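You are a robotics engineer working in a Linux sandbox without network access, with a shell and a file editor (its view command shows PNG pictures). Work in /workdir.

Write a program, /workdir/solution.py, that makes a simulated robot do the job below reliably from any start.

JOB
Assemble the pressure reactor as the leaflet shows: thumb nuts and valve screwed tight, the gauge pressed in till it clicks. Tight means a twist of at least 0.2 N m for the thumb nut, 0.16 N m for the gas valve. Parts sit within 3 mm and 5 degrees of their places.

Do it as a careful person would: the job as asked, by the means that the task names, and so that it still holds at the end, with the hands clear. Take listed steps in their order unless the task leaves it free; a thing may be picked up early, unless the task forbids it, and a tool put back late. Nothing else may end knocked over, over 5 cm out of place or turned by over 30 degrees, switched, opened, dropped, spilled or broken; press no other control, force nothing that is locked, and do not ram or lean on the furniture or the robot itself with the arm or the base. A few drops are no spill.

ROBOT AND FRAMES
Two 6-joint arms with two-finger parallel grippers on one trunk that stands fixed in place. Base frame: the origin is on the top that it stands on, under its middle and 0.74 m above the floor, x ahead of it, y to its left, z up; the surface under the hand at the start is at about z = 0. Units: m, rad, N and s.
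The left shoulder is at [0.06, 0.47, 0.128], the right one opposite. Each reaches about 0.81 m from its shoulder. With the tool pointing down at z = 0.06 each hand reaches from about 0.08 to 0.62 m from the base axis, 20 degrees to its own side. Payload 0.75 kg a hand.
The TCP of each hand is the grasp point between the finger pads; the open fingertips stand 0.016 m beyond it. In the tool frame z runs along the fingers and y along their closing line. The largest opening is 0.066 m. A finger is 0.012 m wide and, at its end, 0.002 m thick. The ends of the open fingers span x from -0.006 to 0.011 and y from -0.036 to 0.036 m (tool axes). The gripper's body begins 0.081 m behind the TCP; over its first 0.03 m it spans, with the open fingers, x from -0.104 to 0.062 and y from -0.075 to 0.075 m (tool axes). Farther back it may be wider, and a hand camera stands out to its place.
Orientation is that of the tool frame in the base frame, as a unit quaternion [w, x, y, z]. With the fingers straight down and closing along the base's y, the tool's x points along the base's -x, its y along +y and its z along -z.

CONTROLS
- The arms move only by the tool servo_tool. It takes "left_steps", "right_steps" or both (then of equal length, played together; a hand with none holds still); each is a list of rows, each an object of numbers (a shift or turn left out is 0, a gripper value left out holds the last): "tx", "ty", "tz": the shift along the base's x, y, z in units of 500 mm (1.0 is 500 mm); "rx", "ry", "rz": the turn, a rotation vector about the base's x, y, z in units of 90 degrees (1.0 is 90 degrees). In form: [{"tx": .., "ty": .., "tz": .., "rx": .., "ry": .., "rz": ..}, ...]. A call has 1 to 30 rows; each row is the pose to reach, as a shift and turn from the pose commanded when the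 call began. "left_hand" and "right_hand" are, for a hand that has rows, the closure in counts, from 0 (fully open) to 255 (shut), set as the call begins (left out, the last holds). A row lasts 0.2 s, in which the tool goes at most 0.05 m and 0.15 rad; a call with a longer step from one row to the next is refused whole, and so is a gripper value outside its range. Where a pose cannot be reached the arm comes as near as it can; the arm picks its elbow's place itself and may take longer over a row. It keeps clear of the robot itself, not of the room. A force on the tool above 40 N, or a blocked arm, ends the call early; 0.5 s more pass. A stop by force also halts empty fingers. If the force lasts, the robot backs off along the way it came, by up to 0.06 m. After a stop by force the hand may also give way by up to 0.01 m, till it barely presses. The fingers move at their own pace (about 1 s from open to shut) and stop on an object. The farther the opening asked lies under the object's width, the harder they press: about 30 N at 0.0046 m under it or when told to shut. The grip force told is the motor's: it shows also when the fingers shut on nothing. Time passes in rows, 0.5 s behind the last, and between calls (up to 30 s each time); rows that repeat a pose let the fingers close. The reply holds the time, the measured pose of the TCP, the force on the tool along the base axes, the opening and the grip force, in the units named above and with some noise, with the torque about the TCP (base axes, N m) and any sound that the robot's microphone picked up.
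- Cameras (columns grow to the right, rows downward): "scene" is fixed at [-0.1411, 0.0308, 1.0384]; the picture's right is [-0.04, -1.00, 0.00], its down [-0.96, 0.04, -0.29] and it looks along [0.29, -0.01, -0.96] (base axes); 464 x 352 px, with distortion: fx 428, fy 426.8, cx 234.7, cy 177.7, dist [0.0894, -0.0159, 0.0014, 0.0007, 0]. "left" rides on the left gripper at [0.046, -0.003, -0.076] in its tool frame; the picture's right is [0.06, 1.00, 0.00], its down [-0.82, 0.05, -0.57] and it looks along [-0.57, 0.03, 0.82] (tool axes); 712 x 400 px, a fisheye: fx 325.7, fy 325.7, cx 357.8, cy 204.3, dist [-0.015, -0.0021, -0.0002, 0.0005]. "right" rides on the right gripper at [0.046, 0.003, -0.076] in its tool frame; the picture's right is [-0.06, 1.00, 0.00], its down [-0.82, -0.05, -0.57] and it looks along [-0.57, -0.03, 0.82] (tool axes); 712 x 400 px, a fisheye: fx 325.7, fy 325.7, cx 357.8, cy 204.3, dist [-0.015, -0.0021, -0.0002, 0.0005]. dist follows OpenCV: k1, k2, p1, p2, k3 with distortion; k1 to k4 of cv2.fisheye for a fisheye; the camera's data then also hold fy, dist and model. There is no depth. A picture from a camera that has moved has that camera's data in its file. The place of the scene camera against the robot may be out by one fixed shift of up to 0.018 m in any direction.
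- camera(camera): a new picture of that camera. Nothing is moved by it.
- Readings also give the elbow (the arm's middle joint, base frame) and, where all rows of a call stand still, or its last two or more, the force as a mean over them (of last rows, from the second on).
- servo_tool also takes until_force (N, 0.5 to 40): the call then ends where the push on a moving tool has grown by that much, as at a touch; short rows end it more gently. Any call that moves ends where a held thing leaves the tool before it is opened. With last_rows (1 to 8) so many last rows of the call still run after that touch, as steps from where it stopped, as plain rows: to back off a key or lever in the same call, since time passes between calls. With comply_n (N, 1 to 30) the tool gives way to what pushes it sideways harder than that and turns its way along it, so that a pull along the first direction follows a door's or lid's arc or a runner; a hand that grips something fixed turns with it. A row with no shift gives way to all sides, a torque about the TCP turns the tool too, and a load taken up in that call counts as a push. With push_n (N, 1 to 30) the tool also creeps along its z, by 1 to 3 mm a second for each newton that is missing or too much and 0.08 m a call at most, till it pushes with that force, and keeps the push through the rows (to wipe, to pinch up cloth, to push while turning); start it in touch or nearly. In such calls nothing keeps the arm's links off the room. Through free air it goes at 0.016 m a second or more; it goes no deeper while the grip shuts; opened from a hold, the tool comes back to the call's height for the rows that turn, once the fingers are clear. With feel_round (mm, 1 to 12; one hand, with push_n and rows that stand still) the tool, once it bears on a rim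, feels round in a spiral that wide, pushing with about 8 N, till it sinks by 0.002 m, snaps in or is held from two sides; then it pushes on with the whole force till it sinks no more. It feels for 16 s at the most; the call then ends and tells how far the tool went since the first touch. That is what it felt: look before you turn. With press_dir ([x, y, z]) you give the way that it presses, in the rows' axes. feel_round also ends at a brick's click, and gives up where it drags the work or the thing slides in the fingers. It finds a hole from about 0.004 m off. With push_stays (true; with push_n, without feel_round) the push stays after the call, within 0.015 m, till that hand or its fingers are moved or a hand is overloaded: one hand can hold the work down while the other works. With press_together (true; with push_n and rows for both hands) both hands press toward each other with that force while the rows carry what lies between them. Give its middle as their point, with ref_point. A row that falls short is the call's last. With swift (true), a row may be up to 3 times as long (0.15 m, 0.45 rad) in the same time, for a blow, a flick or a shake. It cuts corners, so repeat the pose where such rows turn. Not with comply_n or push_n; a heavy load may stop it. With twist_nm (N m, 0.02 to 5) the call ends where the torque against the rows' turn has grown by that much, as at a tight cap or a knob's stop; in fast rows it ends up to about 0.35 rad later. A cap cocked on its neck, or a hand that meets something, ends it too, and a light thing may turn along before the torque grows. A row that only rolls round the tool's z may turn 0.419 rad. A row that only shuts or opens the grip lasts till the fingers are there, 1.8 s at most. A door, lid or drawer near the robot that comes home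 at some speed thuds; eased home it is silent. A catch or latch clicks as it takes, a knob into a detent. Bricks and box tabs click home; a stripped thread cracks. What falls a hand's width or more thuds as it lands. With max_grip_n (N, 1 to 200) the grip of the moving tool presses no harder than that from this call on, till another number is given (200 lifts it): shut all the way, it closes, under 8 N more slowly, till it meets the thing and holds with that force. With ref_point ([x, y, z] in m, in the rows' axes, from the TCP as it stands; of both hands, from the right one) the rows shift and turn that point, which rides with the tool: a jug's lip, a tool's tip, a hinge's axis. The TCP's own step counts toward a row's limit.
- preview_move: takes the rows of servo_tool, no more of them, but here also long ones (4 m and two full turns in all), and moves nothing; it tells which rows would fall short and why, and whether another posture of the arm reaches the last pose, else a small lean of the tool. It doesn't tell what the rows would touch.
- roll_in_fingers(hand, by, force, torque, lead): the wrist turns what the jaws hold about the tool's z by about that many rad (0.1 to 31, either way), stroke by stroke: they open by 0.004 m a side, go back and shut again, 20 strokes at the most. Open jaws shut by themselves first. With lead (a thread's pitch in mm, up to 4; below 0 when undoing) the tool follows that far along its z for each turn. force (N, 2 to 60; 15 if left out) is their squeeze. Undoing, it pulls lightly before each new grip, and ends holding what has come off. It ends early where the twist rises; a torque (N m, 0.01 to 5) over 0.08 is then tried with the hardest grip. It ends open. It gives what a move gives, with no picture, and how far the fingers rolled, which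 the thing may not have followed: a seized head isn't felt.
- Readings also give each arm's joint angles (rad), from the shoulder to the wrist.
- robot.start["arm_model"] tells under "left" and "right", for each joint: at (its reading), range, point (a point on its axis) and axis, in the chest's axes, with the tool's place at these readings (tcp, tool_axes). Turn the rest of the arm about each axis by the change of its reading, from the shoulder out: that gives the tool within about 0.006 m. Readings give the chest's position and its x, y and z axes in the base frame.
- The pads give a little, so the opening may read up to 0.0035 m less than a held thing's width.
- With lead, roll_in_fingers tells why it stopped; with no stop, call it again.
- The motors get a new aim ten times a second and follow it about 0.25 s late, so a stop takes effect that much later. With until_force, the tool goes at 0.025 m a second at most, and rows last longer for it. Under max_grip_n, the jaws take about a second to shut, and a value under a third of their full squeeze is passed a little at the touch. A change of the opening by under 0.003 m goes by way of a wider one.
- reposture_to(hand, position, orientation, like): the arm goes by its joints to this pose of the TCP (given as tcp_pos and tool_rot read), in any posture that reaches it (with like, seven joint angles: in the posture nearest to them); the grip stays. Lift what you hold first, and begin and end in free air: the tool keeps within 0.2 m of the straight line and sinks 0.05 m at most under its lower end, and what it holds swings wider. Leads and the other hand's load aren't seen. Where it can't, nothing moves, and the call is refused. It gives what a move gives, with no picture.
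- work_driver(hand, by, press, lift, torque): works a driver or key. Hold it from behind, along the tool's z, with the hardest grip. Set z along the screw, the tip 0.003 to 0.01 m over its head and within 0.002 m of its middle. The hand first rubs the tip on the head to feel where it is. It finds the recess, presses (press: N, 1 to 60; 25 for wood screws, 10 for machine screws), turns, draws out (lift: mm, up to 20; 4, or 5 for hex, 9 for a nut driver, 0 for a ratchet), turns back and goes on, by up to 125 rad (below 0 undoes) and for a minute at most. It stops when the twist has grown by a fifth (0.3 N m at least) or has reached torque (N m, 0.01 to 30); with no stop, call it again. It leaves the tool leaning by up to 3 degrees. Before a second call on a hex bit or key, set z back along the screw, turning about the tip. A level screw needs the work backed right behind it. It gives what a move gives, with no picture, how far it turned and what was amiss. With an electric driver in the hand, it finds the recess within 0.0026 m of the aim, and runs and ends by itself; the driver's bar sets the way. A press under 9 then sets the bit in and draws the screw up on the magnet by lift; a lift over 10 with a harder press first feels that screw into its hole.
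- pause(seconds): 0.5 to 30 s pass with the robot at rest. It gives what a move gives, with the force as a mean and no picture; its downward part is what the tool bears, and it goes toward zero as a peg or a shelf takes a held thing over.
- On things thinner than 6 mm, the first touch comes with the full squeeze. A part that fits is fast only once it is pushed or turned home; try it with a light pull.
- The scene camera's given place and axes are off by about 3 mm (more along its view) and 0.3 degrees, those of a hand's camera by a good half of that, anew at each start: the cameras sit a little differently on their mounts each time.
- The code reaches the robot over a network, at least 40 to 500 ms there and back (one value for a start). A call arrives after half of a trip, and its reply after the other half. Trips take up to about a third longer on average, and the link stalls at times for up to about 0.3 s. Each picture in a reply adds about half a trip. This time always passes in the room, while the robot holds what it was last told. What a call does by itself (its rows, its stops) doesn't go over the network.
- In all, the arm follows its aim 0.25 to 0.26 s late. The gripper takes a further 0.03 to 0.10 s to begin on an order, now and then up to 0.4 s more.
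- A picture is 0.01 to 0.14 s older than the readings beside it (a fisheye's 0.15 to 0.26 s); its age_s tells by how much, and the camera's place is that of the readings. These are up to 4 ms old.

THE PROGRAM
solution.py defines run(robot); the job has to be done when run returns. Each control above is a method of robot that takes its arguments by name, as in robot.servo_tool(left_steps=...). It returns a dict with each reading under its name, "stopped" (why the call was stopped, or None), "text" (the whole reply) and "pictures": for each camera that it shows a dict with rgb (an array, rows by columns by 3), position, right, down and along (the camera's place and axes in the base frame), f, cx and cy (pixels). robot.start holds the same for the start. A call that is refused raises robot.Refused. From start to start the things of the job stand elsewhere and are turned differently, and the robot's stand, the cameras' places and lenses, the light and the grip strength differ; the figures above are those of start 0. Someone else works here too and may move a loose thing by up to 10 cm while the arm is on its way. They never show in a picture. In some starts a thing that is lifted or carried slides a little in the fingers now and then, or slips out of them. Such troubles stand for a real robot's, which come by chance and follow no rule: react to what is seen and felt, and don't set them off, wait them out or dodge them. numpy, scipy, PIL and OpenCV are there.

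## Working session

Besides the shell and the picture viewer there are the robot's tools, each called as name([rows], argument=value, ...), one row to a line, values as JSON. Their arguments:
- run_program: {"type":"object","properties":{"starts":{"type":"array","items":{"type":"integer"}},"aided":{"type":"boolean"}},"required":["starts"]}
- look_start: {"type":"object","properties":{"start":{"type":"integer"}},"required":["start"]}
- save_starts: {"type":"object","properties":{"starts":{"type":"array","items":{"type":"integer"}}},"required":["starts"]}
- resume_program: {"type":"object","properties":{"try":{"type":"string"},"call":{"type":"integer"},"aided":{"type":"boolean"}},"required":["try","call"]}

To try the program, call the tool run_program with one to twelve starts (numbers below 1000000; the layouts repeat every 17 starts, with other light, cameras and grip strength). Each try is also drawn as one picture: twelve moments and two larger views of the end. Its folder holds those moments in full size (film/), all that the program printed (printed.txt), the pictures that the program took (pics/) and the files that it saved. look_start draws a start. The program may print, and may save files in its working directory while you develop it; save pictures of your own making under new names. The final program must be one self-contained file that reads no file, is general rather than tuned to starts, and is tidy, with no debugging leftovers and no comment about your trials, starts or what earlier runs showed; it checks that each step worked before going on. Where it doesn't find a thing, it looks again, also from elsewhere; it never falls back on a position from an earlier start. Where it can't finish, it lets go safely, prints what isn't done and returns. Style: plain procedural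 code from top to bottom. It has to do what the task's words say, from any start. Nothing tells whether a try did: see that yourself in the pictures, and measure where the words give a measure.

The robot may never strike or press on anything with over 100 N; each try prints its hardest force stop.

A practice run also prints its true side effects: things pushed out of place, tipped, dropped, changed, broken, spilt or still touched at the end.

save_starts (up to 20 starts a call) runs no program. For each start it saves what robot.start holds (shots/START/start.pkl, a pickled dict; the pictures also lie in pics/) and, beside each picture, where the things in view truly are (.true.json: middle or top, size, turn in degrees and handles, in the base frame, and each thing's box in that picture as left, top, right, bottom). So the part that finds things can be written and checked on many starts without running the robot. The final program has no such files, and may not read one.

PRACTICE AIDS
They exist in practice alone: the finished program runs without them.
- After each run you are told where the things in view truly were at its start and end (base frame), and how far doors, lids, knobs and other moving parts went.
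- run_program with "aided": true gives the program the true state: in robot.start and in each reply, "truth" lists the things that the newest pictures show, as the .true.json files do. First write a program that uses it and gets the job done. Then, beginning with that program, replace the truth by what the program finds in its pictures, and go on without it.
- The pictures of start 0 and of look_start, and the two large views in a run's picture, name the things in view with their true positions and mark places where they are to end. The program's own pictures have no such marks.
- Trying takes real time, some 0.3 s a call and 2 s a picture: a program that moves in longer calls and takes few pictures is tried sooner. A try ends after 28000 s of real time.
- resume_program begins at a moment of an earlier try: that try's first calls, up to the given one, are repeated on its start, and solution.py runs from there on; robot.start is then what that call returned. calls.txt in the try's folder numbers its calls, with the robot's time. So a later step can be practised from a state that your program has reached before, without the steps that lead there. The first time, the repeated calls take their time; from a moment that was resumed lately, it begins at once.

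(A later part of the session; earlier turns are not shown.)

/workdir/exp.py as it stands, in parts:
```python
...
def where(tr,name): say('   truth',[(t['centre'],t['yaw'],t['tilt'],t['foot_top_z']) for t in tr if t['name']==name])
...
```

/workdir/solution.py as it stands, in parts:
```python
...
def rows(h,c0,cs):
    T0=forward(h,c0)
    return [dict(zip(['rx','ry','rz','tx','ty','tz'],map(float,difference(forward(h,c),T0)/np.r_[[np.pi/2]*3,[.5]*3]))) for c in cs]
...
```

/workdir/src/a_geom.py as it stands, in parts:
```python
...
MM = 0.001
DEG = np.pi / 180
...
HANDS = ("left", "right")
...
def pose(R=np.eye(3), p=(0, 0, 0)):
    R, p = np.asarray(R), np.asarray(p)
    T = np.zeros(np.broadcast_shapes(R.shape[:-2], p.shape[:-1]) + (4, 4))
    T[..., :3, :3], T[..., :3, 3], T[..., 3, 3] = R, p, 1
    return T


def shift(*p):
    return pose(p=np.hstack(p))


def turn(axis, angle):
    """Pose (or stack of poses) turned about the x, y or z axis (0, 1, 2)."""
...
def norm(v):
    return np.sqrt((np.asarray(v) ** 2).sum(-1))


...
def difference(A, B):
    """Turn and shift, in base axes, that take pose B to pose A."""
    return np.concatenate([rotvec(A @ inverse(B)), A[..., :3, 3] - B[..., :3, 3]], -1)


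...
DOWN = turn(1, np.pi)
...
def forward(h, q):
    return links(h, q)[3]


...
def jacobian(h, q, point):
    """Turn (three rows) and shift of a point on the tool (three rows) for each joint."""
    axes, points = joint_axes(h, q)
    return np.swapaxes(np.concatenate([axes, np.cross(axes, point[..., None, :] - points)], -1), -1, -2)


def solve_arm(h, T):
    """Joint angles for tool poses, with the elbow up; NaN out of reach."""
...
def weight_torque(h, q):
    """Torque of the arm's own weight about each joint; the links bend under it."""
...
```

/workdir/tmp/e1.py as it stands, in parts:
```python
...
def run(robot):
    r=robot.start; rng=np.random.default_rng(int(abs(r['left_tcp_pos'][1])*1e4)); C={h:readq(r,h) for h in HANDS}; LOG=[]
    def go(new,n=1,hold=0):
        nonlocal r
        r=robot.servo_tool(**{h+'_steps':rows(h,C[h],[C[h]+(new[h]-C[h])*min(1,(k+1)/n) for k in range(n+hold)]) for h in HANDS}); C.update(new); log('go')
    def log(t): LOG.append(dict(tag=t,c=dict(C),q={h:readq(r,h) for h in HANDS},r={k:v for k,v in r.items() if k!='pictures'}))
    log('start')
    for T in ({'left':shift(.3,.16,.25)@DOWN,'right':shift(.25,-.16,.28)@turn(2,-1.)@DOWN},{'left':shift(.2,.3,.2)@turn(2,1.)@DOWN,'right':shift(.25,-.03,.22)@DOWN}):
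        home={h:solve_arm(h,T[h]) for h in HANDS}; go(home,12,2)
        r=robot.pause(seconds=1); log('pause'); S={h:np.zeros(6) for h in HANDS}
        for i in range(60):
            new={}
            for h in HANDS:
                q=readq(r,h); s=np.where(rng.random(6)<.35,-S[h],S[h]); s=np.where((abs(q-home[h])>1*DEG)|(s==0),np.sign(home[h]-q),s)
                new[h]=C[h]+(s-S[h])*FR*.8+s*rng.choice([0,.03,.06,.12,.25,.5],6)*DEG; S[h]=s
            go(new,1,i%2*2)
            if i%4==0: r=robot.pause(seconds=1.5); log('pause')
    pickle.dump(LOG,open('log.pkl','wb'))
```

View /workdir/tmp/m.png

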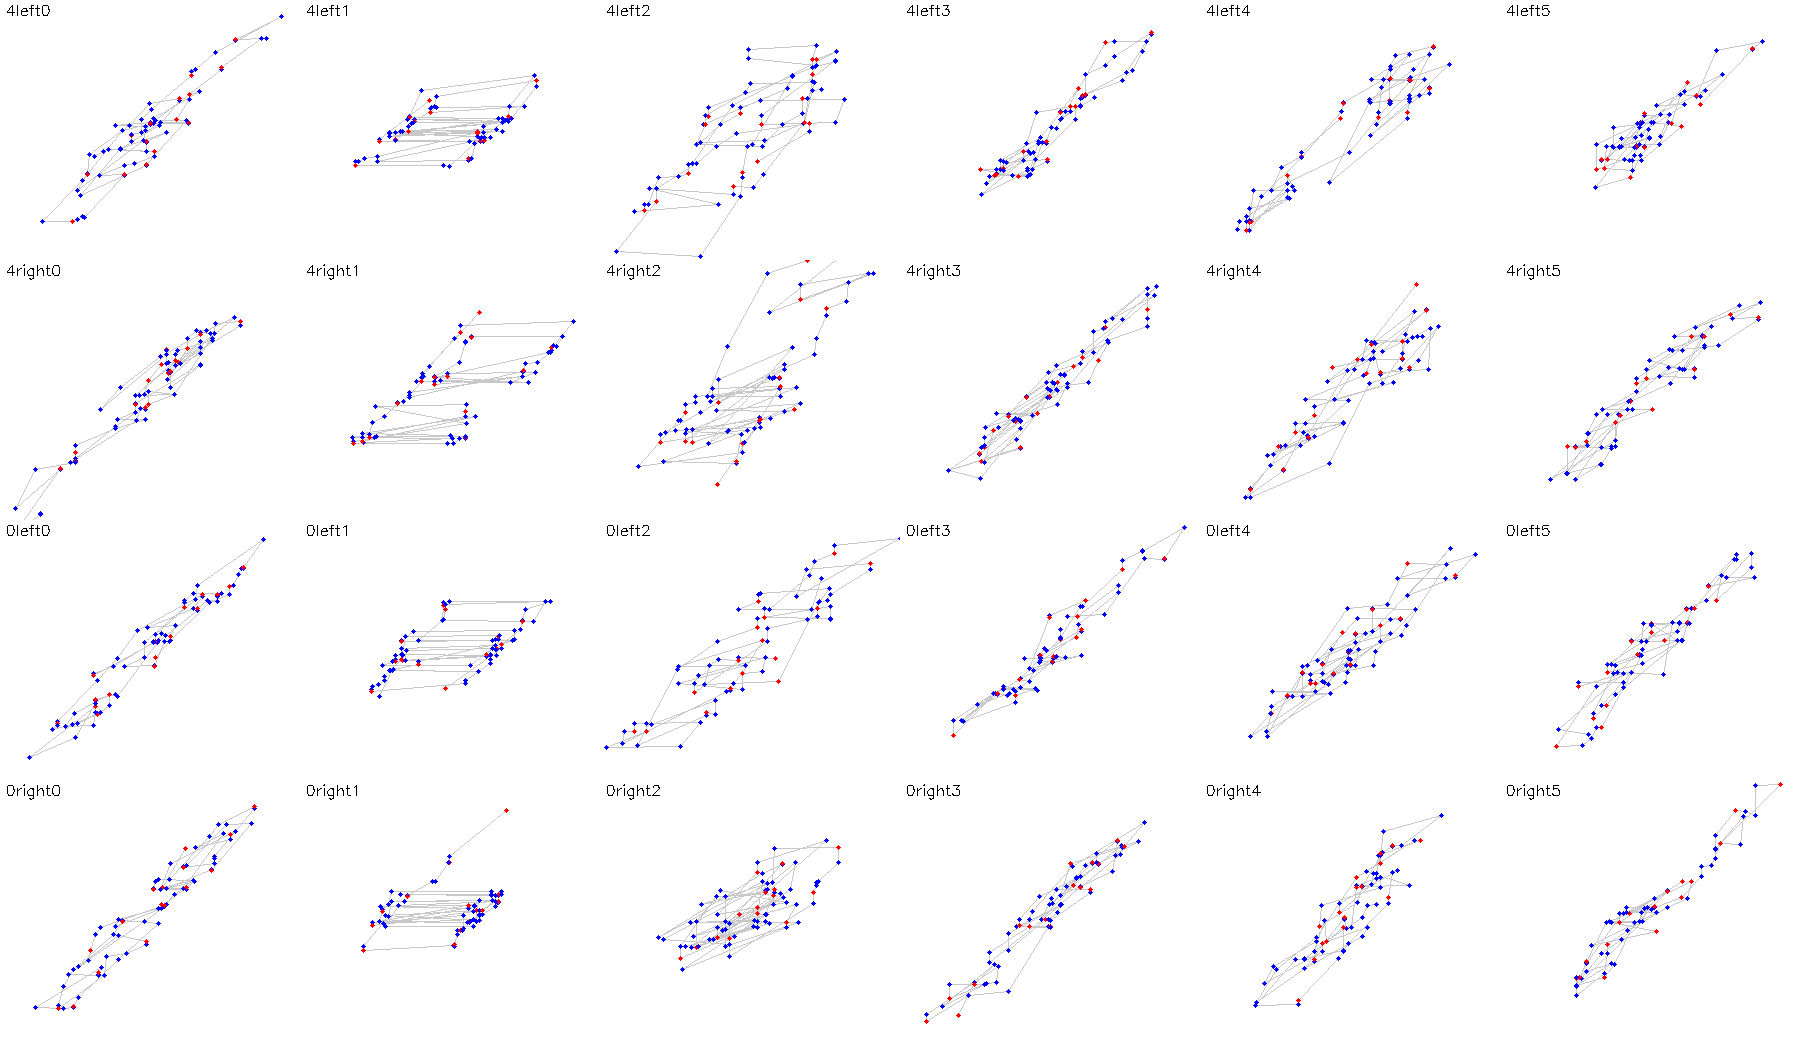

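```bash
cd /workdir; cat > tmp/t.py <<'E'
exec(open('src/a_geom.py').read())
import pickle,mont
np.set_printoptions(linewidth=200,suppress=True,precision=2)
L=pickle.load(open(f'runs/008_start4/log.pkl','rb')); h='left'
c=np.array([e['c'][h] for e in L])/DEG; q=np.array([e['q'][h] for e in L])/DEG
for i in range(2,42):
    print(L[i]['tag'][0],'%.1f'%(L[i]['r']['time']-L[i-1]['r']['time']),' | '.join('%5.2f %5.2f %5.2f'%(c[i,j]-c[i-1,j],q[i,j]-q[i-1,j],c[i,j]-q[i,j]) for j in range(6)),L[i]['r'][h+'_contact_force'])
E
python3 tmp/t.py
```

```text
p 1.7  0.00  0.00  0.19 |  0.00 -0.07 -1.11 |  0.00  0.12  0.34 |  0.00  0.00 -0.10 |  0.00 -0.09 -0.30 |  0.00  0.00  0.33 [3.1, -3.7, 1.6]
g 0.9  0.16  0.25  0.09 | -1.00 -0.79 -1.31 |  0.65  0.38  0.61 | -0.23 -0.29 -0.04 | -0.49 -0.43 -0.36 |  0.66  0.69  0.31 [4.0, -3.6, 3.3]
p 2.2  0.00  0.06  0.03 |  0.00 -0.04 -1.27 |  0.00  0.10  0.51 |  0.00 -0.02 -0.02 |  0.00 -0.05 -0.32 |  0.00  0.01  0.29 [3.4, -3.0, 2.2]
g 1.3  0.12  0.04  0.11 |  1.79  0.01  0.51 | -0.92 -0.13 -0.28 | -0.25 -0.30  0.03 | -0.25 -0.14 -0.43 |  0.12  0.09  0.32 [-2.0, 2.6, -1.4]
g 0.9 -0.57 -0.34 -0.13 |  0.25  0.08  0.68 | -0.25 -0.16 -0.37 | -0.50 -0.29 -0.18 | -0.12 -0.29 -0.26 | -0.57 -0.12 -0.13 [-2.1, 3.4, -1.9]
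g 1.3  0.00 -0.07 -0.05 |  0.03  0.22  0.49 | -0.25 -0.22 -0.40 |  0.00 -0.11 -0.07 |  0.98  0.48  0.24 | -0.25 -0.57  0.18 [-1.8, 2.5, -3.0]
g 0.9  0.44  0.01  0.37 |  0.50  0.15  0.84 | -0.50 -0.30 -0.60 | -0.25 -0.00 -0.31 |  0.50  0.62  0.12 |  0.00  0.00  0.18 [-2.2, 3.8, -2.0]
p 2.3  0.00  0.01  0.36 |  0.00  0.05  0.79 |  0.00 -0.17 -0.43 |  0.00  0.01 -0.32 |  0.00  0.03  0.09 |  0.00  0.00  0.18 [-2.2, 2.9, -2.4]
g 1.3 -0.35 -0.01  0.02 |  0.03  0.19  0.63 | -0.50 -0.63 -0.30 |  0.40 -0.08  0.16 |  0.00  0.26 -0.17 |  0.32  0.27  0.23 [-4.8, 3.7, -2.9]
g 0.9 -0.50 -0.34 -0.14 |  0.50  0.63  0.50 |  1.05 -0.05  0.80 |  0.25  0.08  0.33 |  0.25  0.31 -0.23 | -0.82 -0.39 -0.20 [-0.6, -0.5, 0.5]
g 1.4  0.32 -0.01  0.20 | -2.26 -0.31 -1.45 |  0.50  0.74  0.56 |  0.12  0.34  0.11 | -0.48 -0.32 -0.39 |  0.35  0.01  0.14 [2.7, -4.8, 2.1]
g 0.9  0.00  0.11  0.09 | -0.25 -0.51 -1.19 |  0.03  0.23  0.35 |  0.06 -0.02  0.19 |  0.48 -0.01  0.09 | -0.82 -0.53 -0.15 [4.0, -3.9, 1.5]
p 2.2  0.00  0.01  0.08 |  0.00 -0.03 -1.17 |  0.00  0.07  0.29 |  0.00  0.02  0.17 |  0.00  0.02  0.07 |  0.00  0.00 -0.15 [2.8, -3.4, 1.5]
g 1.3  0.25  0.12  0.21 |  1.79 -0.01  0.63 |  0.06  0.33  0.02 |  0.06  0.17  0.05 | -0.51 -0.25 -0.19 |  0.38  0.12  0.11 [0.2, -0.6, 0.6]
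g 0.9 -0.57 -0.21 -0.15 | -1.82 -0.04 -1.15 |  0.06  0.02  0.06 |  0.06 -0.01  0.12 |  0.00 -0.03 -0.16 |  0.00 -0.02  0.13 [2.0, -4.3, 2.5]
g 1.3 -0.50 -0.58 -0.07 |  2.01 -0.03  0.89 |  0.50  0.85 -0.30 |  0.06  0.12  0.06 | -0.50 -1.02  0.36 | -0.35 -0.09 -0.13 [0.0, -0.7, 1.2]
g 0.9  0.82  0.38  0.37 | -2.26 -0.21 -1.16 | -1.05 -0.39 -0.95 |  0.12  0.09  0.10 |  0.98  0.79  0.54 | -0.25 -0.17 -0.21 [0.4, 0.5, -1.4]
p 2.2  0.00  0.01  0.36 |  0.00 -0.14 -1.02 |  0.00 -0.11 -0.85 |  0.00  0.06  0.03 |  0.00  0.08  0.47 |  0.00  0.00 -0.21 [-0.4, 0.4, -1.9]
g 1.3  0.50  0.55  0.31 |  0.00 -0.03 -0.98 | -0.06 -0.10 -0.81 | -0.43 -0.07 -0.33 |  0.03  0.18  0.32 |  0.35 -0.01  0.15 [-0.1, 1.2, -2.1]
g 0.9 -0.38 -0.01 -0.07 |  1.76 -0.01  0.79 |  1.05  0.44 -0.20 | -0.12 -0.39 -0.05 |  0.12  0.03  0.40 |  0.06  0.06  0.15 [1.2, -1.4, 2.3]
g 1.3  0.82  0.64  0.11 |  0.03  0.02  0.80 |  0.06  0.17 -0.31 | -0.50 -0.49 -0.06 |  0.12  0.02  0.50 |  0.03  0.12  0.06 [0.7, 0.0, 1.9]
g 0.9  0.00  0.02  0.09 |  0.00 -0.01  0.81 |  0.25  0.09 -0.15 |  0.46  0.28  0.12 |  0.00  0.08  0.42 |  0.00 -0.01  0.07 [0.2, -1.1, 1.2]
p 2.2  0.00 -0.00  0.09 |  0.00  0.00  0.80 |  0.00  0.10 -0.26 |  0.00  0.11  0.01 |  0.00 -0.02  0.44 |  0.00  0.00  0.07 [-0.1, -0.2, 0.9]
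g 1.3  0.50  0.36  0.23 |  0.00  0.05  0.75 |  0.06  0.17 -0.37 |  0.06  0.00  0.06 | -0.73 -0.58  0.29 |  0.03  0.03  0.07 [1.0, -1.1, 2.1]
g 0.9  0.06  0.00  0.29 |  0.12  0.00  0.87 | -0.86 -0.05 -1.18 |  0.06 -0.01  0.13 |  0.48  0.42  0.35 |  0.25 -0.00  0.32 [-2.1, 3.9, -2.5]
g 1.3 -0.38 -0.02 -0.07 | -2.26 -0.47 -0.92 |  0.00 -0.12 -1.06 | -0.65 -0.52  0.00 |  0.50  0.47  0.38 |  0.12  0.28  0.16 [0.0, 0.6, -3.0]
g 1.0  0.00 -0.01 -0.07 |  1.82  0.01  0.89 |  0.86 -0.09 -0.12 |  0.46  0.22  0.25 | -0.48 -0.17  0.07 |  0.03 -0.02  0.21 [-0.1, 0.0, 1.4]
p 2.1  0.00  0.01 -0.08 |  0.00  0.05  0.84 |  0.00  0.08 -0.20 |  0.00  0.01  0.24 |  0.00 -0.04  0.11 |  0.00  0.00  0.21 [-0.2, -0.2, 1.0]
g 1.4  0.57  0.29  0.20 |  0.06 -0.01  0.91 |  0.25  0.09 -0.04 |  0.12  0.00  0.36 | -0.25 -0.29  0.14 |  0.12  0.36 -0.03 [1.2, -0.1, 2.3]
g 0.8 -0.82 -0.46 -0.16 |  0.12  0.44  0.58 | -1.30 -0.68 -0.67 |  0.00  0.09  0.27 |  0.00  0.03  0.11 |  0.25 -0.02  0.24 [-2.6, 3.7, -2.3]
g 1.3 -0.25 -0.20 -0.21 |  0.00  0.09  0.50 | -0.50 -0.72 -0.45 |  0.00 -0.02  0.29 | -0.25 -0.01 -0.13 |  0.06  0.07  0.23 [-2.6, 3.6, -2.7]
g 1.0 -0.06 -0.03 -0.24 |  0.00 -0.00  0.50 | -0.06 -0.01 -0.49 |  0.25  0.12  0.43 |  0.00 -0.01 -0.12 | -0.82 -0.39 -0.20 [-1.3, 2.8, -2.6]
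p 2.2  0.00 -0.05 -0.19 |  0.00  0.02  0.48 |  0.00 -0.11 -0.39 |  0.00  0.02  0.41 |  0.00  0.01 -0.13 |  0.00 -0.01 -0.19 [-1.4, 3.3, -1.5]
g 1.3 -0.50 -0.42 -0.27 | -1.76 -0.10 -1.18 | -0.12 -0.04 -0.46 | -0.52 -0.03 -0.08 |  0.48  0.04  0.32 |  0.00 -0.02 -0.17 [1.7, -1.3, 0.0]
g 0.9 -0.12 -0.13 -0.26 |  2.26  0.09  0.99 | -0.25 -0.01 -0.71 | -0.12 -0.09 -0.11 |  0.00  0.05  0.27 | -0.06 -0.17 -0.07 [-1.7, 2.4, -0.4]
g 1.3  0.00 -0.17 -0.09 | -2.26 -0.02 -1.25 | -0.12 -0.34 -0.48 |  0.43  0.20  0.11 |  0.25  0.51  0.01 | -0.50 -0.63  0.06 [-0.1, 0.4, -2.0]
g 0.9 -0.12 -0.02 -0.19 |  1.76 -0.07  0.58 | -0.06  0.00 -0.54 | -0.43 -0.26 -0.06 | -0.48 -0.19 -0.28 |  0.44  0.13  0.37 [-1.6, 1.9, -1.0]
p 2.1  0.00 -0.01 -0.18 |  0.00  0.06  0.52 |  0.00 -0.07 -0.47 |  0.00 -0.01 -0.05 |  0.00 -0.11 -0.18 |  0.00 -0.00  0.37 [-0.3, 1.4, -0.2]
g 1.3  0.00  0.01 -0.19 |  0.12  0.01  0.63 | -0.12 -0.01 -0.58 |  0.40 -0.01  0.36 | -0.25 -0.30 -0.12 |  0.12  0.28  0.22 [-1.3, 2.1, -0.3]
g 1.2  0.00 -0.09 -0.10 | -1.88 -0.07 -1.18 |  1.05  0.08  0.39 |  0.12  0.42  0.06 |  0.00 -0.00 -0.12 |  0.25  0.24  0.22 [3.8, -3.9, 2.5]
```

```bash
cd /workdir; cat > tmp/t.py <<'E'
exec(open('src/a_geom.py').read())
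import pickle,mont
np.set_printoptions(linewidth=200,suppress=True,precision=2)
for st in [4,0]:
  L=pickle.load(open(f'runs/008_start{st}/log.pkl','rb')); n=len(L)//2; L=L[2:n]
  for h in HANDS[:1]:
    c=np.array([e['c'][h] for e in L])/DEG; q=np.array([e['q'][h] for e in L])/DEG
    w=np.array([np.r_[e['r'][h+'_wrist_torque'],e['r'][h+'_contact_force']] for e in L])
    A=np.c_[c-q,np.ones(len(L))]; x=np.linalg.lstsq(A,w,rcond=None)[0]; print(x.T,(A@x-w).std(0),w.std(0))
    e=L[10]; J=jacobian(h,e['q'][h],np.array(e['r'][h+'_tcp_pos'])); print(J.T@x[:6].T)
print(L[5]['r']['text'])
E
python3 tmp/t.py
```

```text
[[-0.02  0.   -0.01  0.05 -0.11  0.01  0.  ]
 [-0.09  0.    0.   -0.13 -0.09  0.03  0.01]
 [-0.03 -0.    0.   -0.    0.01 -0.04 -0.  ]
 [ 0.29 -1.27  2.92 -0.89  2.55  0.96  0.75]
 [ 0.63  1.67 -4.03  0.84 -3.56 -2.17 -0.85]
 [-0.7  -0.12  3.65 -0.79  2.69  1.36  0.7 ]] [0.05 0.04 0.02 0.86 1.08 1.05] [0.06 0.06 0.02 2.02 2.63 1.86]
[[-0.22 -0.02  0.09  0.07  0.08  0.28]
 [ 0.17 -0.2  -0.87  0.13 -0.69 -0.24]
 [ 0.19  0.4  -1.94  0.4  -1.69 -0.77]
 [-0.18 -0.01  0.04 -0.1   0.04  0.13]
 [-0.02  0.42 -0.99  0.2  -1.   -0.42]
 [-0.03 -0.    0.    0.    0.02 -0.04]]
[[-0.11  0.01 -0.01 -0.02 -0.17  0.01  0.01]
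 [-0.08  0.02 -0.02 -0.12 -0.14 -0.01  0.01]
 [ 0.01  0.    0.    0.03 -0.01  0.01 -0.  ]
 [-0.7  -0.95  2.54 -0.96  1.64 -0.09  1.12]
 [ 1.39  1.38 -2.91  0.68 -1.41  0.15 -1.43]
 [-1.73  0.35  3.16 -0.92  0.4  -0.18  1.08]] [0.05 0.04 0.02 0.82 1.01 0.98] [0.07 0.06 0.02 1.46 1.9  1.59]
[[-0.13 -0.04 -0.07  0.1  -0.15 -0.01]
 [ 0.37 -0.31 -0.81  0.14 -0.13  0.05]
 [ 0.64  0.21 -1.63  0.38 -0.71  0.08]
 [-0.06 -0.02 -0.06 -0.01 -0.08 -0.02]
 [ 0.16  0.36 -0.78  0.13 -0.64  0.03]
 [ 0.01 -0.    0.    0.03 -0.01  0.01]]
time: 11.3
left_tcp_pos: [0.2979, 0.1609, 0.2479]
left_tool_rot: [-0.002, 0.004, 1.0, 0.012]
left_contact_force: [0.2, -0.2, -2.6]
left_mean force: [-0.23, 0.33, -2.11]
left_wrist_torque: [-0.11, -0.04, 0.0]
left_opening: 0.066
left_grip_force: 0.0
left_joint angles: [0.92, 0.124, 0.0, 1.351, -0.01, 1.691, 0.911]
left_elbow: [0.1199, 0.3904, 0.4169]
right_tcp_pos: [0.2505, -0.1603, 0.2866]
right_tool_rot: [0.008, 0.477, 0.879, 0.007]
right_contact_force: [0.4, 1.8, -0.5]
right_mean force: [0.08, 0.89, -1.36]
right_wrist_torque: [-0.08, 0.01, -0.01]
right_opening: 0.0661
right_grip_force: 0.1
right_joint angles: [1.028, 0.024, 0.0, 1.346, -0.014, 1.756, 2.019]
right_elbow: [0.0931, -0.4146, 0.4256]
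left joints allow a turn about the tool's z of: [3.84, -2.094]
right joints allow a turn about the tool's z of: [1.047, -5.061]
chest position: [-0.0003, 0.0001, 0.128]
chest axes: [[1.0, 0.0, 0.0], [0.0, 1.0, 0.0], [0.0, 0.0, 1.0]]
```

```bash
cd /workdir; python3 - <<'E'
s=open('tmp/e1.py').read()
s=s[:s.index("    for T in (")]+'''    T={'left':shift(.3,.16,.25)@DOWN,'right':shift(.25,-.16,.28)@turn(2,-1.)@DOWN}
    home={h:solve_arm(h,T[h]) for h in HANDS}; go(home,12,2)
    r=robot.pause(seconds=1); log('pause')
    E=np.eye(6)*DEG
    def step(a,b,n=1,hold=0): go({'left':C['left']+a,'right':C['right']+b},n,hold)
    for i in range(3): step(0,0,1,8)
    for s in (1,-1):
        for i in range(14): step(s*.07*(E[4]),s*.07*(E[0]+E[3]))
    for i in range(3): step(0,0,1,8)
    for s in (1,-1):
        for i in range(14): step(s*.1*(E[2]),s*.2*(E[1]))
    for i in range(3): step(0,0,1,8)
    pickle.dump(LOG,open('log.pkl','wb'))
'''
open('tmp/e2.py','w').write(s)
E
cat src/a_geom.py tmp/e2.py > solution.py
```

```text
(no output)
```

run_program(starts=[4], aided=true)

```text
start 4: the program ran to its end; ended at 80 s after 67 calls; force stops 0; side effects: none; picture: runs/009_start4/film.png
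truly, at the start (base frame, m): white liner middle [0.379, 0.097, 0.046], turned -11.0 degrees; liner lid middle [0.057, 0.295, 0.008], turned 80.0 degrees; red gasket middle [0.165, 0.272, 0.029], turned -84.0 degrees; reactor head middle [0.275, 0.284, 0.041], turned -84.0 degrees; thumb nut middle [0.187, -0.017, 0.016], turned -78.0 degrees; thumb nut middle [0.1, -0.01, 0.016], turned 83.0 degrees; thumb nut middle [0.344, -0.221, 0.016], turned -156.0 degrees; thumb nut middle [0.2, -0.084, 0.028], turned -131.0 degrees; gas valve middle [0.36, 0.028, 0.03], turned -113.0 degrees; pressure gauge middle [0.159, 0.083, 0.038], turned -10.0 degrees; parts board middle [0.265, -0.11, 0.012], turned -90.0 degrees; parts board middle [0.23, 0.279, 0.016], turned -84.0 degrees; leaflet middle [0.522, 0.004, 0.133], turned -90.0 degrees; yellow sample tube middle [0.257, -0.415, 0.101], turned -90.0 degrees; green sample tube middle [0.309, -0.415, 0.101], turned -90.0 degrees; red sample tube middle [0.361, -0.415, 0.101], turned -90.0 degrees
truly, at the end (base frame, m): white liner middle [0.379, 0.097, 0.046], turned -11.0 degrees; liner lid middle [0.057, 0.295, 0.008], turned 80.0 degrees; red gasket middle [0.165, 0.272, 0.029], turned -84.0 degrees; reactor head middle [0.275, 0.284, 0.041], turned -84.0 degrees; thumb nut middle [0.187, -0.017, 0.016], turned -78.0 degrees; thumb nut middle [0.1, -0.01, 0.016], turned 83.0 degrees; thumb nut middle [0.344, -0.221, 0.016], turned -156.0 degrees; thumb nut middle [0.2, -0.084, 0.028], turned -131.0 degrees; gas valve middle [0.36, 0.028, 0.03], turned -113.0 degrees; pressure gauge middle [0.159, 0.083, 0.038], turned -10.0 degrees; parts board middle [0.265, -0.11, 0.012], turned -90.0 degrees; parts board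 middle [0.23, 0.279, 0.016], turned -84.0 degrees; yellow sample tube middle [0.257, -0.415, 0.101], turned -90.0 degrees; leaflet middle [0.522, 0.004, 0.133], turned -90.0 degrees; green sample tube middle [0.309, -0.415, 0.101], turned -90.0 degrees; red sample tube middle [0.361, -0.415, 0.101], turned -90.0 degrees
```

```bash
cd /workdir; cat > tmp/t.py <<'E'
exec(open('src/a_geom.py').read())
import pickle
L=pickle.load(open(f'runs/009_start4/log.pkl','rb'))
for i in range(2,len(L)):
  o='%2d'%i
  for h in HANDS:
    c=(L[i]['c'][h]-L[2]['c'][h])/DEG; q=(L[i]['q'][h]-L[2]['q'][h])/DEG
    o+=' || '+' '.join('%.0f'%(100*v) for v in c[:5])+' : '+' '.join('%.0f'%(100*v) for v in q[:5])+' F '+' '.join('%.0f'%v for v in L[i]['r'][h+'_contact_force'])
  print(o)
E
python3 tmp/t.py
```

```text
 2 || 0 0 0 0 0 : 0 0 0 0 0 F 3 -4 2 || 0 0 0 0 0 : 0 0 0 0 0 F 2 3 2
 3 || 0 0 0 0 0 : 5 -4 7 -9 -2 F 3 -3 2 || 0 0 0 0 0 : 2 -6 7 1 -2 F 1 4 2
 4 || 0 0 0 0 0 : 6 -12 11 -9 -2 F 3 -2 1 || 0 0 0 0 0 : 1 -12 9 0 -2 F 2 3 2
 5 || 0 0 0 0 0 : 6 -21 20 -9 -3 F 3 -2 1 || 0 0 0 0 0 : 3 -23 19 -8 -4 F 1 2 1
 6 || 0 0 0 0 7 : 7 -22 22 -9 -7 F 2 -2 1 || 7 0 0 7 0 : 3 -23 19 -8 -3 F 1 2 0
 7 || 0 0 0 0 14 : 6 -24 20 -9 -9 F 4 -4 2 || 14 0 0 14 0 : 1 -25 21 -9 -13 F 2 2 2
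 8 || 0 0 0 0 21 : 6 -25 25 -9 -10 F 3 -3 2 || 21 0 0 21 0 : -3 -31 26 18 -12 F 3 3 2
 9 || 0 0 0 0 28 : 7 -30 28 -9 -11 F 3 -4 2 || 28 0 0 28 0 : -0 -31 26 18 -13 F 1 3 2
10 || 0 0 0 0 35 : 7 -30 28 -9 -11 F 3 -4 2 || 35 0 0 35 0 : 0 -33 29 19 -13 F 1 3 2
11 || 0 0 0 0 42 : 7 -36 38 -10 -1 F 1 -2 1 || 42 0 0 42 0 : 19 -35 27 19 -12 F -0 0 -1
12 || 0 0 0 0 49 : 7 -35 36 -8 9 F 1 -2 1 || 49 0 0 49 0 : 20 -36 22 20 -13 F 0 -0 -2
13 || 0 0 0 0 56 : 7 -37 36 -8 10 F 1 -1 -1 || 56 0 0 56 0 : 32 -34 20 43 -3 F -0 0 -1
14 || 0 0 0 0 63 : 6 -39 38 -8 10 F 2 -3 1 || 63 0 0 63 0 : 33 -38 21 43 -3 F 1 1 -1
15 || 0 0 0 0 70 : 6 -40 38 -9 10 F 2 -3 1 || 70 0 0 70 0 : 33 -39 20 48 -3 F 2 2 1
16 || 0 0 0 0 77 : 5 -42 47 -9 9 F 2 -3 2 || 77 0 0 77 0 : 53 -41 22 47 -2 F 2 1 2
17 || 0 0 0 0 84 : 3 -43 49 -11 11 F 1 -2 0 || 84 0 0 84 0 : 70 -41 21 47 -3 F 0 2 -1
18 || 0 0 0 0 91 : 3 -43 47 -10 20 F 1 -2 1 || 91 0 0 91 0 : 70 -42 20 70 -3 F -0 -1 -1
19 || 0 0 0 0 98 : 3 -49 50 -11 20 F 2 -3 2 || 98 0 0 98 0 : 70 -43 19 70 7 F 0 0 -1
20 || 0 0 0 0 91 : 5 -53 57 -10 18 F 2 -3 1 || 91 0 0 91 0 : 71 -45 18 70 8 F 0 -0 -2
21 || 0 0 0 0 84 : 4 -53 58 -8 20 F 1 -2 0 || 84 0 0 84 0 : 70 -49 15 70 11 F 0 0 -1
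22 || 0 0 0 0 77 : 4 -54 58 -8 21 F 2 -3 -0 || 77 0 0 77 0 : 68 -49 14 69 11 F 0 0 -1
23 || 0 0 0 0 70 : 4 -54 58 -9 21 F 1 -1 -1 || 70 0 0 70 0 : 52 -49 12 71 14 F -0 1 -1
24 || 0 0 0 0 63 : 4 -56 58 -10 21 F 0 -1 -0 || 63 0 0 63 0 : 44 -49 11 73 14 F 0 2 2
25 || 0 0 0 0 56 : 4 -62 62 -8 27 F -1 0 -1 || 56 0 0 56 0 : 43 -51 27 71 -26 F 2 3 2
26 || 0 0 0 0 49 : 4 -60 53 -8 29 F 0 1 -1 || 49 0 0 49 0 : 44 -51 27 62 -25 F 1 3 1
27 || 0 0 0 0 42 : 4 -62 50 -8 19 F 1 -0 1 || 42 0 0 42 0 : 43 -52 28 62 -25 F 0 2 2
28 || 0 0 0 0 35 : 4 -63 52 -9 11 F 1 -2 1 || 35 0 0 35 0 : 22 -53 28 62 -24 F 1 2 1
29 || 0 0 0 0 28 : 4 -63 49 -9 9 F 1 -2 1 || 28 0 0 28 0 : 21 -58 31 62 -25 F 1 1 0
30 || 0 0 0 0 21 : 4 -63 49 -9 9 F 1 -1 0 || 21 0 0 21 0 : 19 -61 38 61 -27 F 1 2 1
31 || 0 0 0 0 14 : 4 -64 49 -9 10 F 0 -0 1 || 14 0 0 14 0 : 13 -63 39 19 -25 F 1 2 2
32 || 0 0 0 0 7 : 4 -65 47 -9 9 F -2 2 -3 || 7 0 0 7 0 : 2 -62 40 20 -25 F 2 3 2
33 || 0 0 0 0 0 : 4 -67 46 -6 -3 F 0 -1 0 || 0 0 0 -0 0 : -10 -62 40 20 -25 F 2 2 0
34 || 0 0 0 0 0 : 4 -72 41 -7 -7 F 1 -1 -0 || 0 0 0 -0 0 : -13 -70 42 18 -25 F 1 1 0
35 || 0 0 0 0 0 : 5 -73 40 -6 -7 F 1 -1 -0 || 0 0 0 -0 0 : -17 -71 43 12 -24 F 0 1 1
36 || 0 0 0 0 0 : 4 -73 39 -10 -7 F 1 -2 -1 || 0 0 0 -0 0 : -18 -75 50 11 -25 F -1 1 -0
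37 || 0 0 10 0 0 : 5 -74 39 -8 -8 F 1 -0 1 || 0 20 0 -0 0 : -18 -76 50 11 -24 F 2 2 2
38 || 0 0 20 0 0 : 13 -77 40 -11 -21 F 1 -2 1 || 0 40 0 -0 0 : -18 -76 50 9 -25 F -1 -0 -1
39 || 0 0 30 0 0 : 14 -80 50 -11 -47 F 3 -3 2 || 0 60 0 -0 0 : -18 -76 47 11 -16 F 0 -1 -1
40 || 0 0 40 0 0 : 12 -78 66 -23 -49 F 2 -1 0 || 0 80 0 -0 0 : -28 -76 49 10 -32 F -0 1 2
41 || 0 0 50 0 0 : 14 -79 67 -27 -48 F 1 -1 0 || 0 100 0 -0 0 : -28 -75 49 10 -32 F -0 -0 1
42 || 0 0 60 0 0 : 15 -79 68 -27 -48 F 1 -1 1 || 0 120 0 -0 0 : -30 -76 61 7 -43 F 1 1 2
43 || 0 0 70 0 0 : 15 -83 76 -20 -43 F 1 -2 1 || 0 140 0 -0 0 : -37 -63 68 11 -31 F -2 -2 -2
44 || 0 0 80 0 0 : 15 -83 77 -20 -43 F 1 -2 1 || 0 160 0 -0 0 : -40 -35 61 7 -31 F -2 -3 -1
45 || 0 0 90 0 0 : 15 -83 103 -11 -51 F 0 -1 -1 || 0 180 0 -0 0 : -46 -23 62 9 -42 F -1 -3 -1
46 || 0 0 100 0 0 : 15 -83 103 -10 -50 F 1 -1 1 || 0 200 0 -0 0 : -46 15 59 10 -15 F -2 -2 -1
47 || 0 0 110 0 0 : 25 -82 105 -26 -48 F 1 -2 1 || 0 220 0 -0 0 : -41 17 62 8 -23 F -1 -2 -0
48 || 0 0 120 0 0 : 25 -84 113 -27 -49 F 2 -2 2 || 0 240 0 -0 0 : -39 57 53 9 -23 F -2 -3 -1
49 || 0 0 130 0 0 : 26 -84 138 -10 -31 F 1 -1 1 || 0 260 0 -0 0 : -41 68 51 8 -24 F -1 -2 1
50 || 0 0 140 0 0 : 26 -90 146 -8 -32 F 2 -1 0 || 0 280 0 -0 0 : -39 95 48 9 -32 F -0 -2 -0
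51 || 0 0 130 0 0 : 13 -90 145 -8 -10 F -1 0 -1 || 0 260 0 -0 0 : -39 96 48 9 -32 F -1 -1 0
52 || 0 0 120 0 0 : 13 -91 145 -9 -10 F -0 -0 -1 || 0 240 0 -0 0 : -39 97 50 8 -23 F -1 -1 -2
53 || 0 0 110 0 0 : 12 -91 145 -9 -10 F 1 -2 2 || 0 220 0 -0 0 : -39 96 51 9 -22 F 1 0 -0
54 || 0 0 100 0 0 : 12 -91 145 -9 -10 F -0 -1 0 || 0 200 0 -0 0 : -41 98 49 8 -3 F 0 0 0
55 || 0 0 90 0 0 : 12 -92 145 -9 -9 F 1 -1 1 || 0 180 0 -0 0 : -41 98 49 8 -3 F 0 2 2
56 || 0 0 80 0 0 : 9 -93 145 -1 -9 F 1 0 -0 || 0 160 0 -0 0 : -40 97 49 8 -3 F -0 0 -1
57 || 0 0 70 0 0 : 10 -94 144 -3 -19 F 1 0 -1 || 0 140 0 -0 0 : -27 95 47 9 -4 F 1 -0 -1
58 || 0 0 60 0 0 : 13 -94 141 -9 -18 F -1 1 -2 || 0 120 0 -0 0 : -26 88 49 9 -5 F -1 0 -1
59 || 0 0 50 0 0 : 13 -95 139 -9 -18 F -1 2 -2 || 0 100 0 -0 0 : -26 89 41 5 -2 F 1 -0 -0
60 || 0 0 40 0 0 : 13 -96 127 -10 -19 F -1 2 -2 || 0 80 0 -0 0 : -22 87 41 2 -2 F 2 2 0
61 || 0 0 30 0 0 : 13 -95 118 -8 -18 F -1 2 -2 || 0 60 0 -0 0 : -22 86 40 2 -2 F 0 1 -1
62 || 0 0 20 0 0 : 14 -97 100 -10 -19 F -2 2 -2 || 0 40 0 -0 0 : -22 45 38 -9 -24 F 3 4 3
63 || 0 0 10 0 0 : 14 -95 75 -10 -10 F -2 2 -2 || 0 20 0 -0 0 : -23 37 37 -10 -31 F 1 1 -1
64 || 0 0 0 0 0 : 13 -102 77 -8 -32 F 1 -1 0 || 0 -0 0 -0 0 : -24 27 40 -10 -31 F 2 3 1
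65 || 0 0 0 0 0 : 15 -103 77 -6 -33 F 1 -2 -0 || 0 -0 0 -0 0 : -25 18 40 -10 -25 F 1 2 1
66 || 0 0 0 0 0 : 15 -106 77 -7 -42 F -0 -1 0 || 0 -0 0 -0 0 : -24 9 40 -10 -25 F 1 2 -0
67 || 0 0 0 0 0 : 15 -107 77 -7 -41 F 1 -1 1 || 0 -0 0 -0 0 : -21 5 39 -20 -25 F 2 3 1
```

```bash
cd /workdir
cat > tmp/h.py <<'E'
# experiment harness on the new geometry
import pickle
np.set_printoptions(linewidth=200,suppress=True)
FL=open('log.txt','w',buffering=1); LOG=[]; ST=dict(n=0); Q={}; WIND={h:np.zeros(6) for h in HANDS}
FR=np.array([.17,.9,.4,.18,.22,.17])*DEG
OFF=dict(left=np.array([.15,.21,-2.99,-1.04,-.11,-2.29])*DEG,right=np.array([.03,.5,-.51,-.32,.44,3.09])*DEG)
SAG=dict(left=np.array([0,.05,.98,0,0,0])*DEG,right=np.array([0,-.02,-.04,0,0,0])*DEG)
def say(*a): print(ST['n'],*a,file=FL)
def mm(v): return (np.asarray(v)*1e3).round(1)
def readq(r,h):
    q=np.delete(np.array(r[h+'_joint angles']),2); w,x,y,z=r[h+'_tool_rot']
    T=pose(Rotation.from_quat([x,y,z,w]).as_matrix(),r[h+'_tcp_pos'])
    W=np.r_[[1/.0006]*3,[1/.0001]*3]; F=forward(h,q); J=jacobian(h,q,F[:3,3])
    return q+np.linalg.lstsq(np.vstack([J*W[:,None],np.eye(6)/.0003]),np.r_[difference(T,F)*W,np.zeros(6)],rcond=None)[0]
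def take(r):
    if 'left_tcp_pos' in r:
        ST['r']=r
        for h in HANDS: Q[h]=readq(r,h)
def call(name,**kw):
    r=getattr(ST['robot'],name)(**kw); ST['n']+=1; take(r); return r
def begin(robot,n=0): ST['robot']=robot; ST['n']=n; take(robot.start)
def bent(h,q): return q+OFF[h]+SAG[h]*weight_torque(h,q)
def true(h): return forward(h,bent(h,Q[h]))
def reading(h,T):
    t=solve_arm(h,T); assert np.isfinite(t).all(),(h,T); q=t
    for _ in range(3): q=q+t-bent(h,q)
    return q
def sound(r): return [l[:260] for l in r['text'].split('\n') if not l.startswith(('left_','right_','chest','time','left joints','right joints'))]
def drive(h,path,hold=0,**kw):
    path=list(path); path+=[path[-1]]*hold; last=Q[h]
    while path:
        part,path=path[:18],path[18:]; c0=Q[h]+WIND[h]; q0=Q[h]; T0=forward(h,c0); rows=[]; w=WIND[h]
        for q in part:
            w=np.where(abs(q-last)>.04*DEG,np.sign(q-last)*FR,w); last=q
            rows.append(dict(zip(['rx','ry','rz','tx','ty','tz'],map(float,difference(forward(h,q+w),T0)/np.r_[[np.pi/2]*3,[.5]*3]))))
        r=call('servo_tool',**{h+'_steps':rows},**kw)
        lag=last+w-Q[h]
        WIND[h]=lag if path or ST.get('contact') else np.where((abs(Q[h]-q0)>.5*DEG)&(np.sign(Q[h]-q0)==np.sign(w)),w,np.clip(lag,-FR,FR))
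        if r['stopped']: say('STOP',r['stopped'][:100]); WIND[h]=w; break
    return r
def jpath(h,q1,step=.03):
    n=1
    while True:
        P=Q[h]+np.linspace(0,1,n+1)[:,None]*(q1-Q[h]); T=forward(h,P); d=difference(T[1:],T[:-1])
        if norm(d[:,3:]).max()<step and norm(d[:,:3]).max()<.1: return P[1:]
        n+=1
def goto(h,T,n=0,tol=.6,ztol=1.5,step=.03,quiet=False,**kw):
    q=reading(h,T); r=drive(h,jpath(h,q,step),**kw)
    for i in range(n+1):
        e=difference(true(h),T)
        if i==n or (norm(e[3:5])<tol*MM and abs(e[5])<ztol*MM and norm(e[:3])<.6*DEG): break
        r=drive(h,[q])
    if not quiet: say('goto',h,mm(T[:3,3]),i,mm(e[3:]),(e[:3]/DEG).round(1),r[h+'_contact_force'],r[h+'_opening'],r['time'])
    return r
def line(h,d,step=.01,T=None,**kw):
    T=true(h) if T is None else T; d=np.array(d,float); n=int(np.ceil(norm(d)/step))
    r=drive(h,[reading(h,shift(d*(k+1)/n)@T) for k in range(n)],**kw); e=difference(true(h),shift(d)@T)
    say('line',mm(d),mm(true(h)[:3,3]),mm(e[3:]),(e[:3]/DEG).round(1),r[h+'_contact_force'],r[h+'_opening'],r['time'],sound(r) or ''); return r
def grip(h,c,**kw):
    r=call('servo_tool',**{h+'_steps':[{}],h+'_hand':c},**kw); say('grip',h,c,r[h+'_opening'],r[h+'_grip_force'],mm(true(h)[:3,3]),r[h+'_contact_force'],r['time'],sound(r) or ''); return r
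def counts(w): return int(np.clip((.066-w)/.000262,0,255))
def snap(h,tag=''):
    c=call('camera',camera=h)
    LOG.append(dict(h=h,tag=tag,pic=c['pictures'][h],r={k:v for k,v in ST['r'].items() if k not in('pictures','text')},truth=c.get('truth')))
    pickle.dump(LOG,open('log.pkl','wb')); return c.get('truth')
def look(h,target,dist,az,el,tag=''):
    R=turn(2,az*DEG)@turn(1,(el-66)*DEG)@DOWN; v=(R@turn(1,-24*DEG))[:3,2]
    goto(h,shift(np.array(target)-dist*v-R[:3,:3]@[.046,0,-.076])@R,hold=2); return snap(h,tag)
def at(x,y,z,az=0): return shift(x,y,z)@turn(2,az*DEG)@DOWN
C=np.array([.285,.09,0])
def see(name,near=None,h='right'):
    T=[t for t in snap(h,name) if t['name']==name]
    if not T: say('   unseen',name); return None
    t=min(T,key=lambda t:norm(np.array(t['centre'])-(true('left')[:3,3] if near is None else near))); say('   truth',name,t['centre'],t['yaw'],t['tilt'],t['foot_top_z'],'rel',mm(np.array(t['centre'])-true('left')[:3,3])); ST['t']=t; return np.array(t['centre'])
def special(h,tag,rows=1,**kw):
    a=true(h); t=ST['r']['time']; r=call('servo_tool',**{h+'_steps':[{}]*rows},**kw); e=difference(true(h),a); WIND[h]=WIND[h]*0
    say(tag,mm(e[3:]),(e[:3]/DEG).round(1),mm(true(h)[:3,3]),r[h+'_contact_force'],round(r['time']-t,1),sound(r)); return r
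def feel(h,push=10,mmr=4,**kw): return special(h,'feel',push_n=push,feel_round=mmr,**kw)
def probe(h,T,off,depth=.009):
    """T: tool pose at first touch. Comes down from above with a sideways offset."""
    T=shift(off[0],off[1],0)@T
    goto(h,shift(0,0,.009)@T,quiet=True); goto(h,shift(0,0,.003)@T,n=3,ztol=2,quiet=True); a=true(h)[:3,3]
    ST['contact']=1; r=drive(h,[reading(h,shift(0,0,z)@T) for z in np.linspace(.002,-depth,6)]); ST['contact']=0
    b=true(h)[:3,3]; o=T[:3,3]-[off[0],off[1],0]
    say('probe',mm(off),'hover',mm(a-o),'end',mm(b-o),r[h+'_contact_force'],sound(r) or ''); return b[2]-o[2]<-.6*depth
def up(h,T):
    ST['contact']=1; drive(h,[reading(h,shift(0,0,z)@pose(true(h)[:3,:3],[*true(h)[:2,3],T[2,3]])) for z in np.linspace(true(h)[2,3]-T[2,3]+.001,.008,3)]); ST['contact']=0
def aim(h,name,xy,zc,az=0):
    """tool pose that puts the held thing's centre at xy, zc"""
    c=see(name); T=true(h); T=at(*(T[:3,3]+[xy[0]-c[0],xy[1]-c[1],zc-c[2]]),az); return T
E
cat > tmp/b.py <<'E'
def run(robot):
    begin(robot); h='left'
    goto('right',at(.2,-.25,.28,60)); look('right',C+Z*.12,.19,85,5)
    goto(h,at(.379,.097,.2)); goto(h,at(.379,.097,.12),n=2); see('white liner'); goto(h,at(.379,.097,.078),n=3,step=.01)
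    grip(h,255); see('white liner'); line(h,[0,0,.14]); goto(h,at(.285,.09,.21),n=2)
    T=aim(h,'white liner',C,.112+.0455); goto(h,shift(0,0,.008)@T,n=3); T=aim(h,'white liner',C,.112+.0455); snap(h,'liner')
    for o in [(0,0),(0,0),(.7,0),(-.7,0),(0,.7),(0,-.7),(1.4,0),(-1.4,0),(0,1.4),(0,-1.4)]:
        probe(h,T,np.array(o)*MM); up(h,T)
    see('white liner')
    for o in [(2,0),(0,2),(-1.5,-1.5)]:
        if not probe(h,T,np.array(o)*MM,.004): feel(h,8,4)
        see('white liner'); up(h,T); line(h,[0,0,.005])
    see('white liner')
E
cat > mk.sh <<'E'
cat src/a_geom.py tmp/h.py tmp/b.py > solution.py
E
sh mk.sh
```

```text
(no output)
```

run_program(starts=[4], aided=true)

```text
start 4: the program ran to its end; ended at 137 s after 114 calls; force stops 0; side effects: pr liner is still touched; picture: runs/010_start4/film.png
truly, at the start (base frame, m): white liner middle [0.379, 0.097, 0.046], turned -11.0 degrees; liner lid middle [0.057, 0.295, 0.008], turned 80.0 degrees; red gasket middle [0.165, 0.272, 0.029], turned -84.0 degrees; reactor head middle [0.275, 0.284, 0.041], turned -84.0 degrees; thumb nut middle [0.187, -0.017, 0.016], turned -78.0 degrees; thumb nut middle [0.1, -0.01, 0.016], turned 83.0 degrees; thumb nut middle [0.344, -0.221, 0.016], turned -156.0 degrees; thumb nut middle [0.2, -0.084, 0.028], turned -131.0 degrees; gas valve middle [0.36, 0.028, 0.03], turned -113.0 degrees; pressure gauge middle [0.159, 0.083, 0.038], turned -10.0 degrees; parts board middle [0.265, -0.11, 0.012], turned -90.0 degrees; parts board middle [0.23, 0.279, 0.016], turned -84.0 degrees; leaflet middle [0.522, 0.004, 0.133], turned -90.0 degrees; yellow sample tube middle [0.257, -0.415, 0.101], turned -90.0 degrees; green sample tube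 middle [0.309, -0.415, 0.101], turned -90.0 degrees; red sample tube middle [0.361, -0.415, 0.101], turned -90.0 degrees
truly, at the end (base frame, m): white liner middle [0.275, 0.095, 0.168], turned -4.0 degrees; liner lid middle [0.057, 0.295, 0.008], turned 80.0 degrees; red gasket middle [0.165, 0.272, 0.029], turned -84.0 degrees; reactor head middle [0.275, 0.284, 0.041], turned -84.0 degrees; thumb nut middle [0.187, -0.017, 0.016], turned -78.0 degrees; thumb nut middle [0.1, -0.01, 0.016], turned 83.0 degrees; thumb nut middle [0.344, -0.221, 0.016], turned -156.0 degrees; thumb nut middle [0.2, -0.084, 0.028], turned -131.0 degrees; gas valve middle [0.36, 0.028, 0.03], turned -113.0 degrees; pressure gauge middle [0.159, 0.083, 0.038], turned -10.0 degrees; parts board middle [0.265, -0.11, 0.012], turned -90.0 degrees; leaflet middle [0.522, 0.004, 0.133], turned -90.0 degrees; parts board middle [0.23, 0.279, 0.016], turned -84.0 degrees; tube holder middle [0.335, -0.415, 0.026], turned -90.0 degrees; blue sample tube middle [0.413, -0.415, 0.101], turned -90.0 degrees
```

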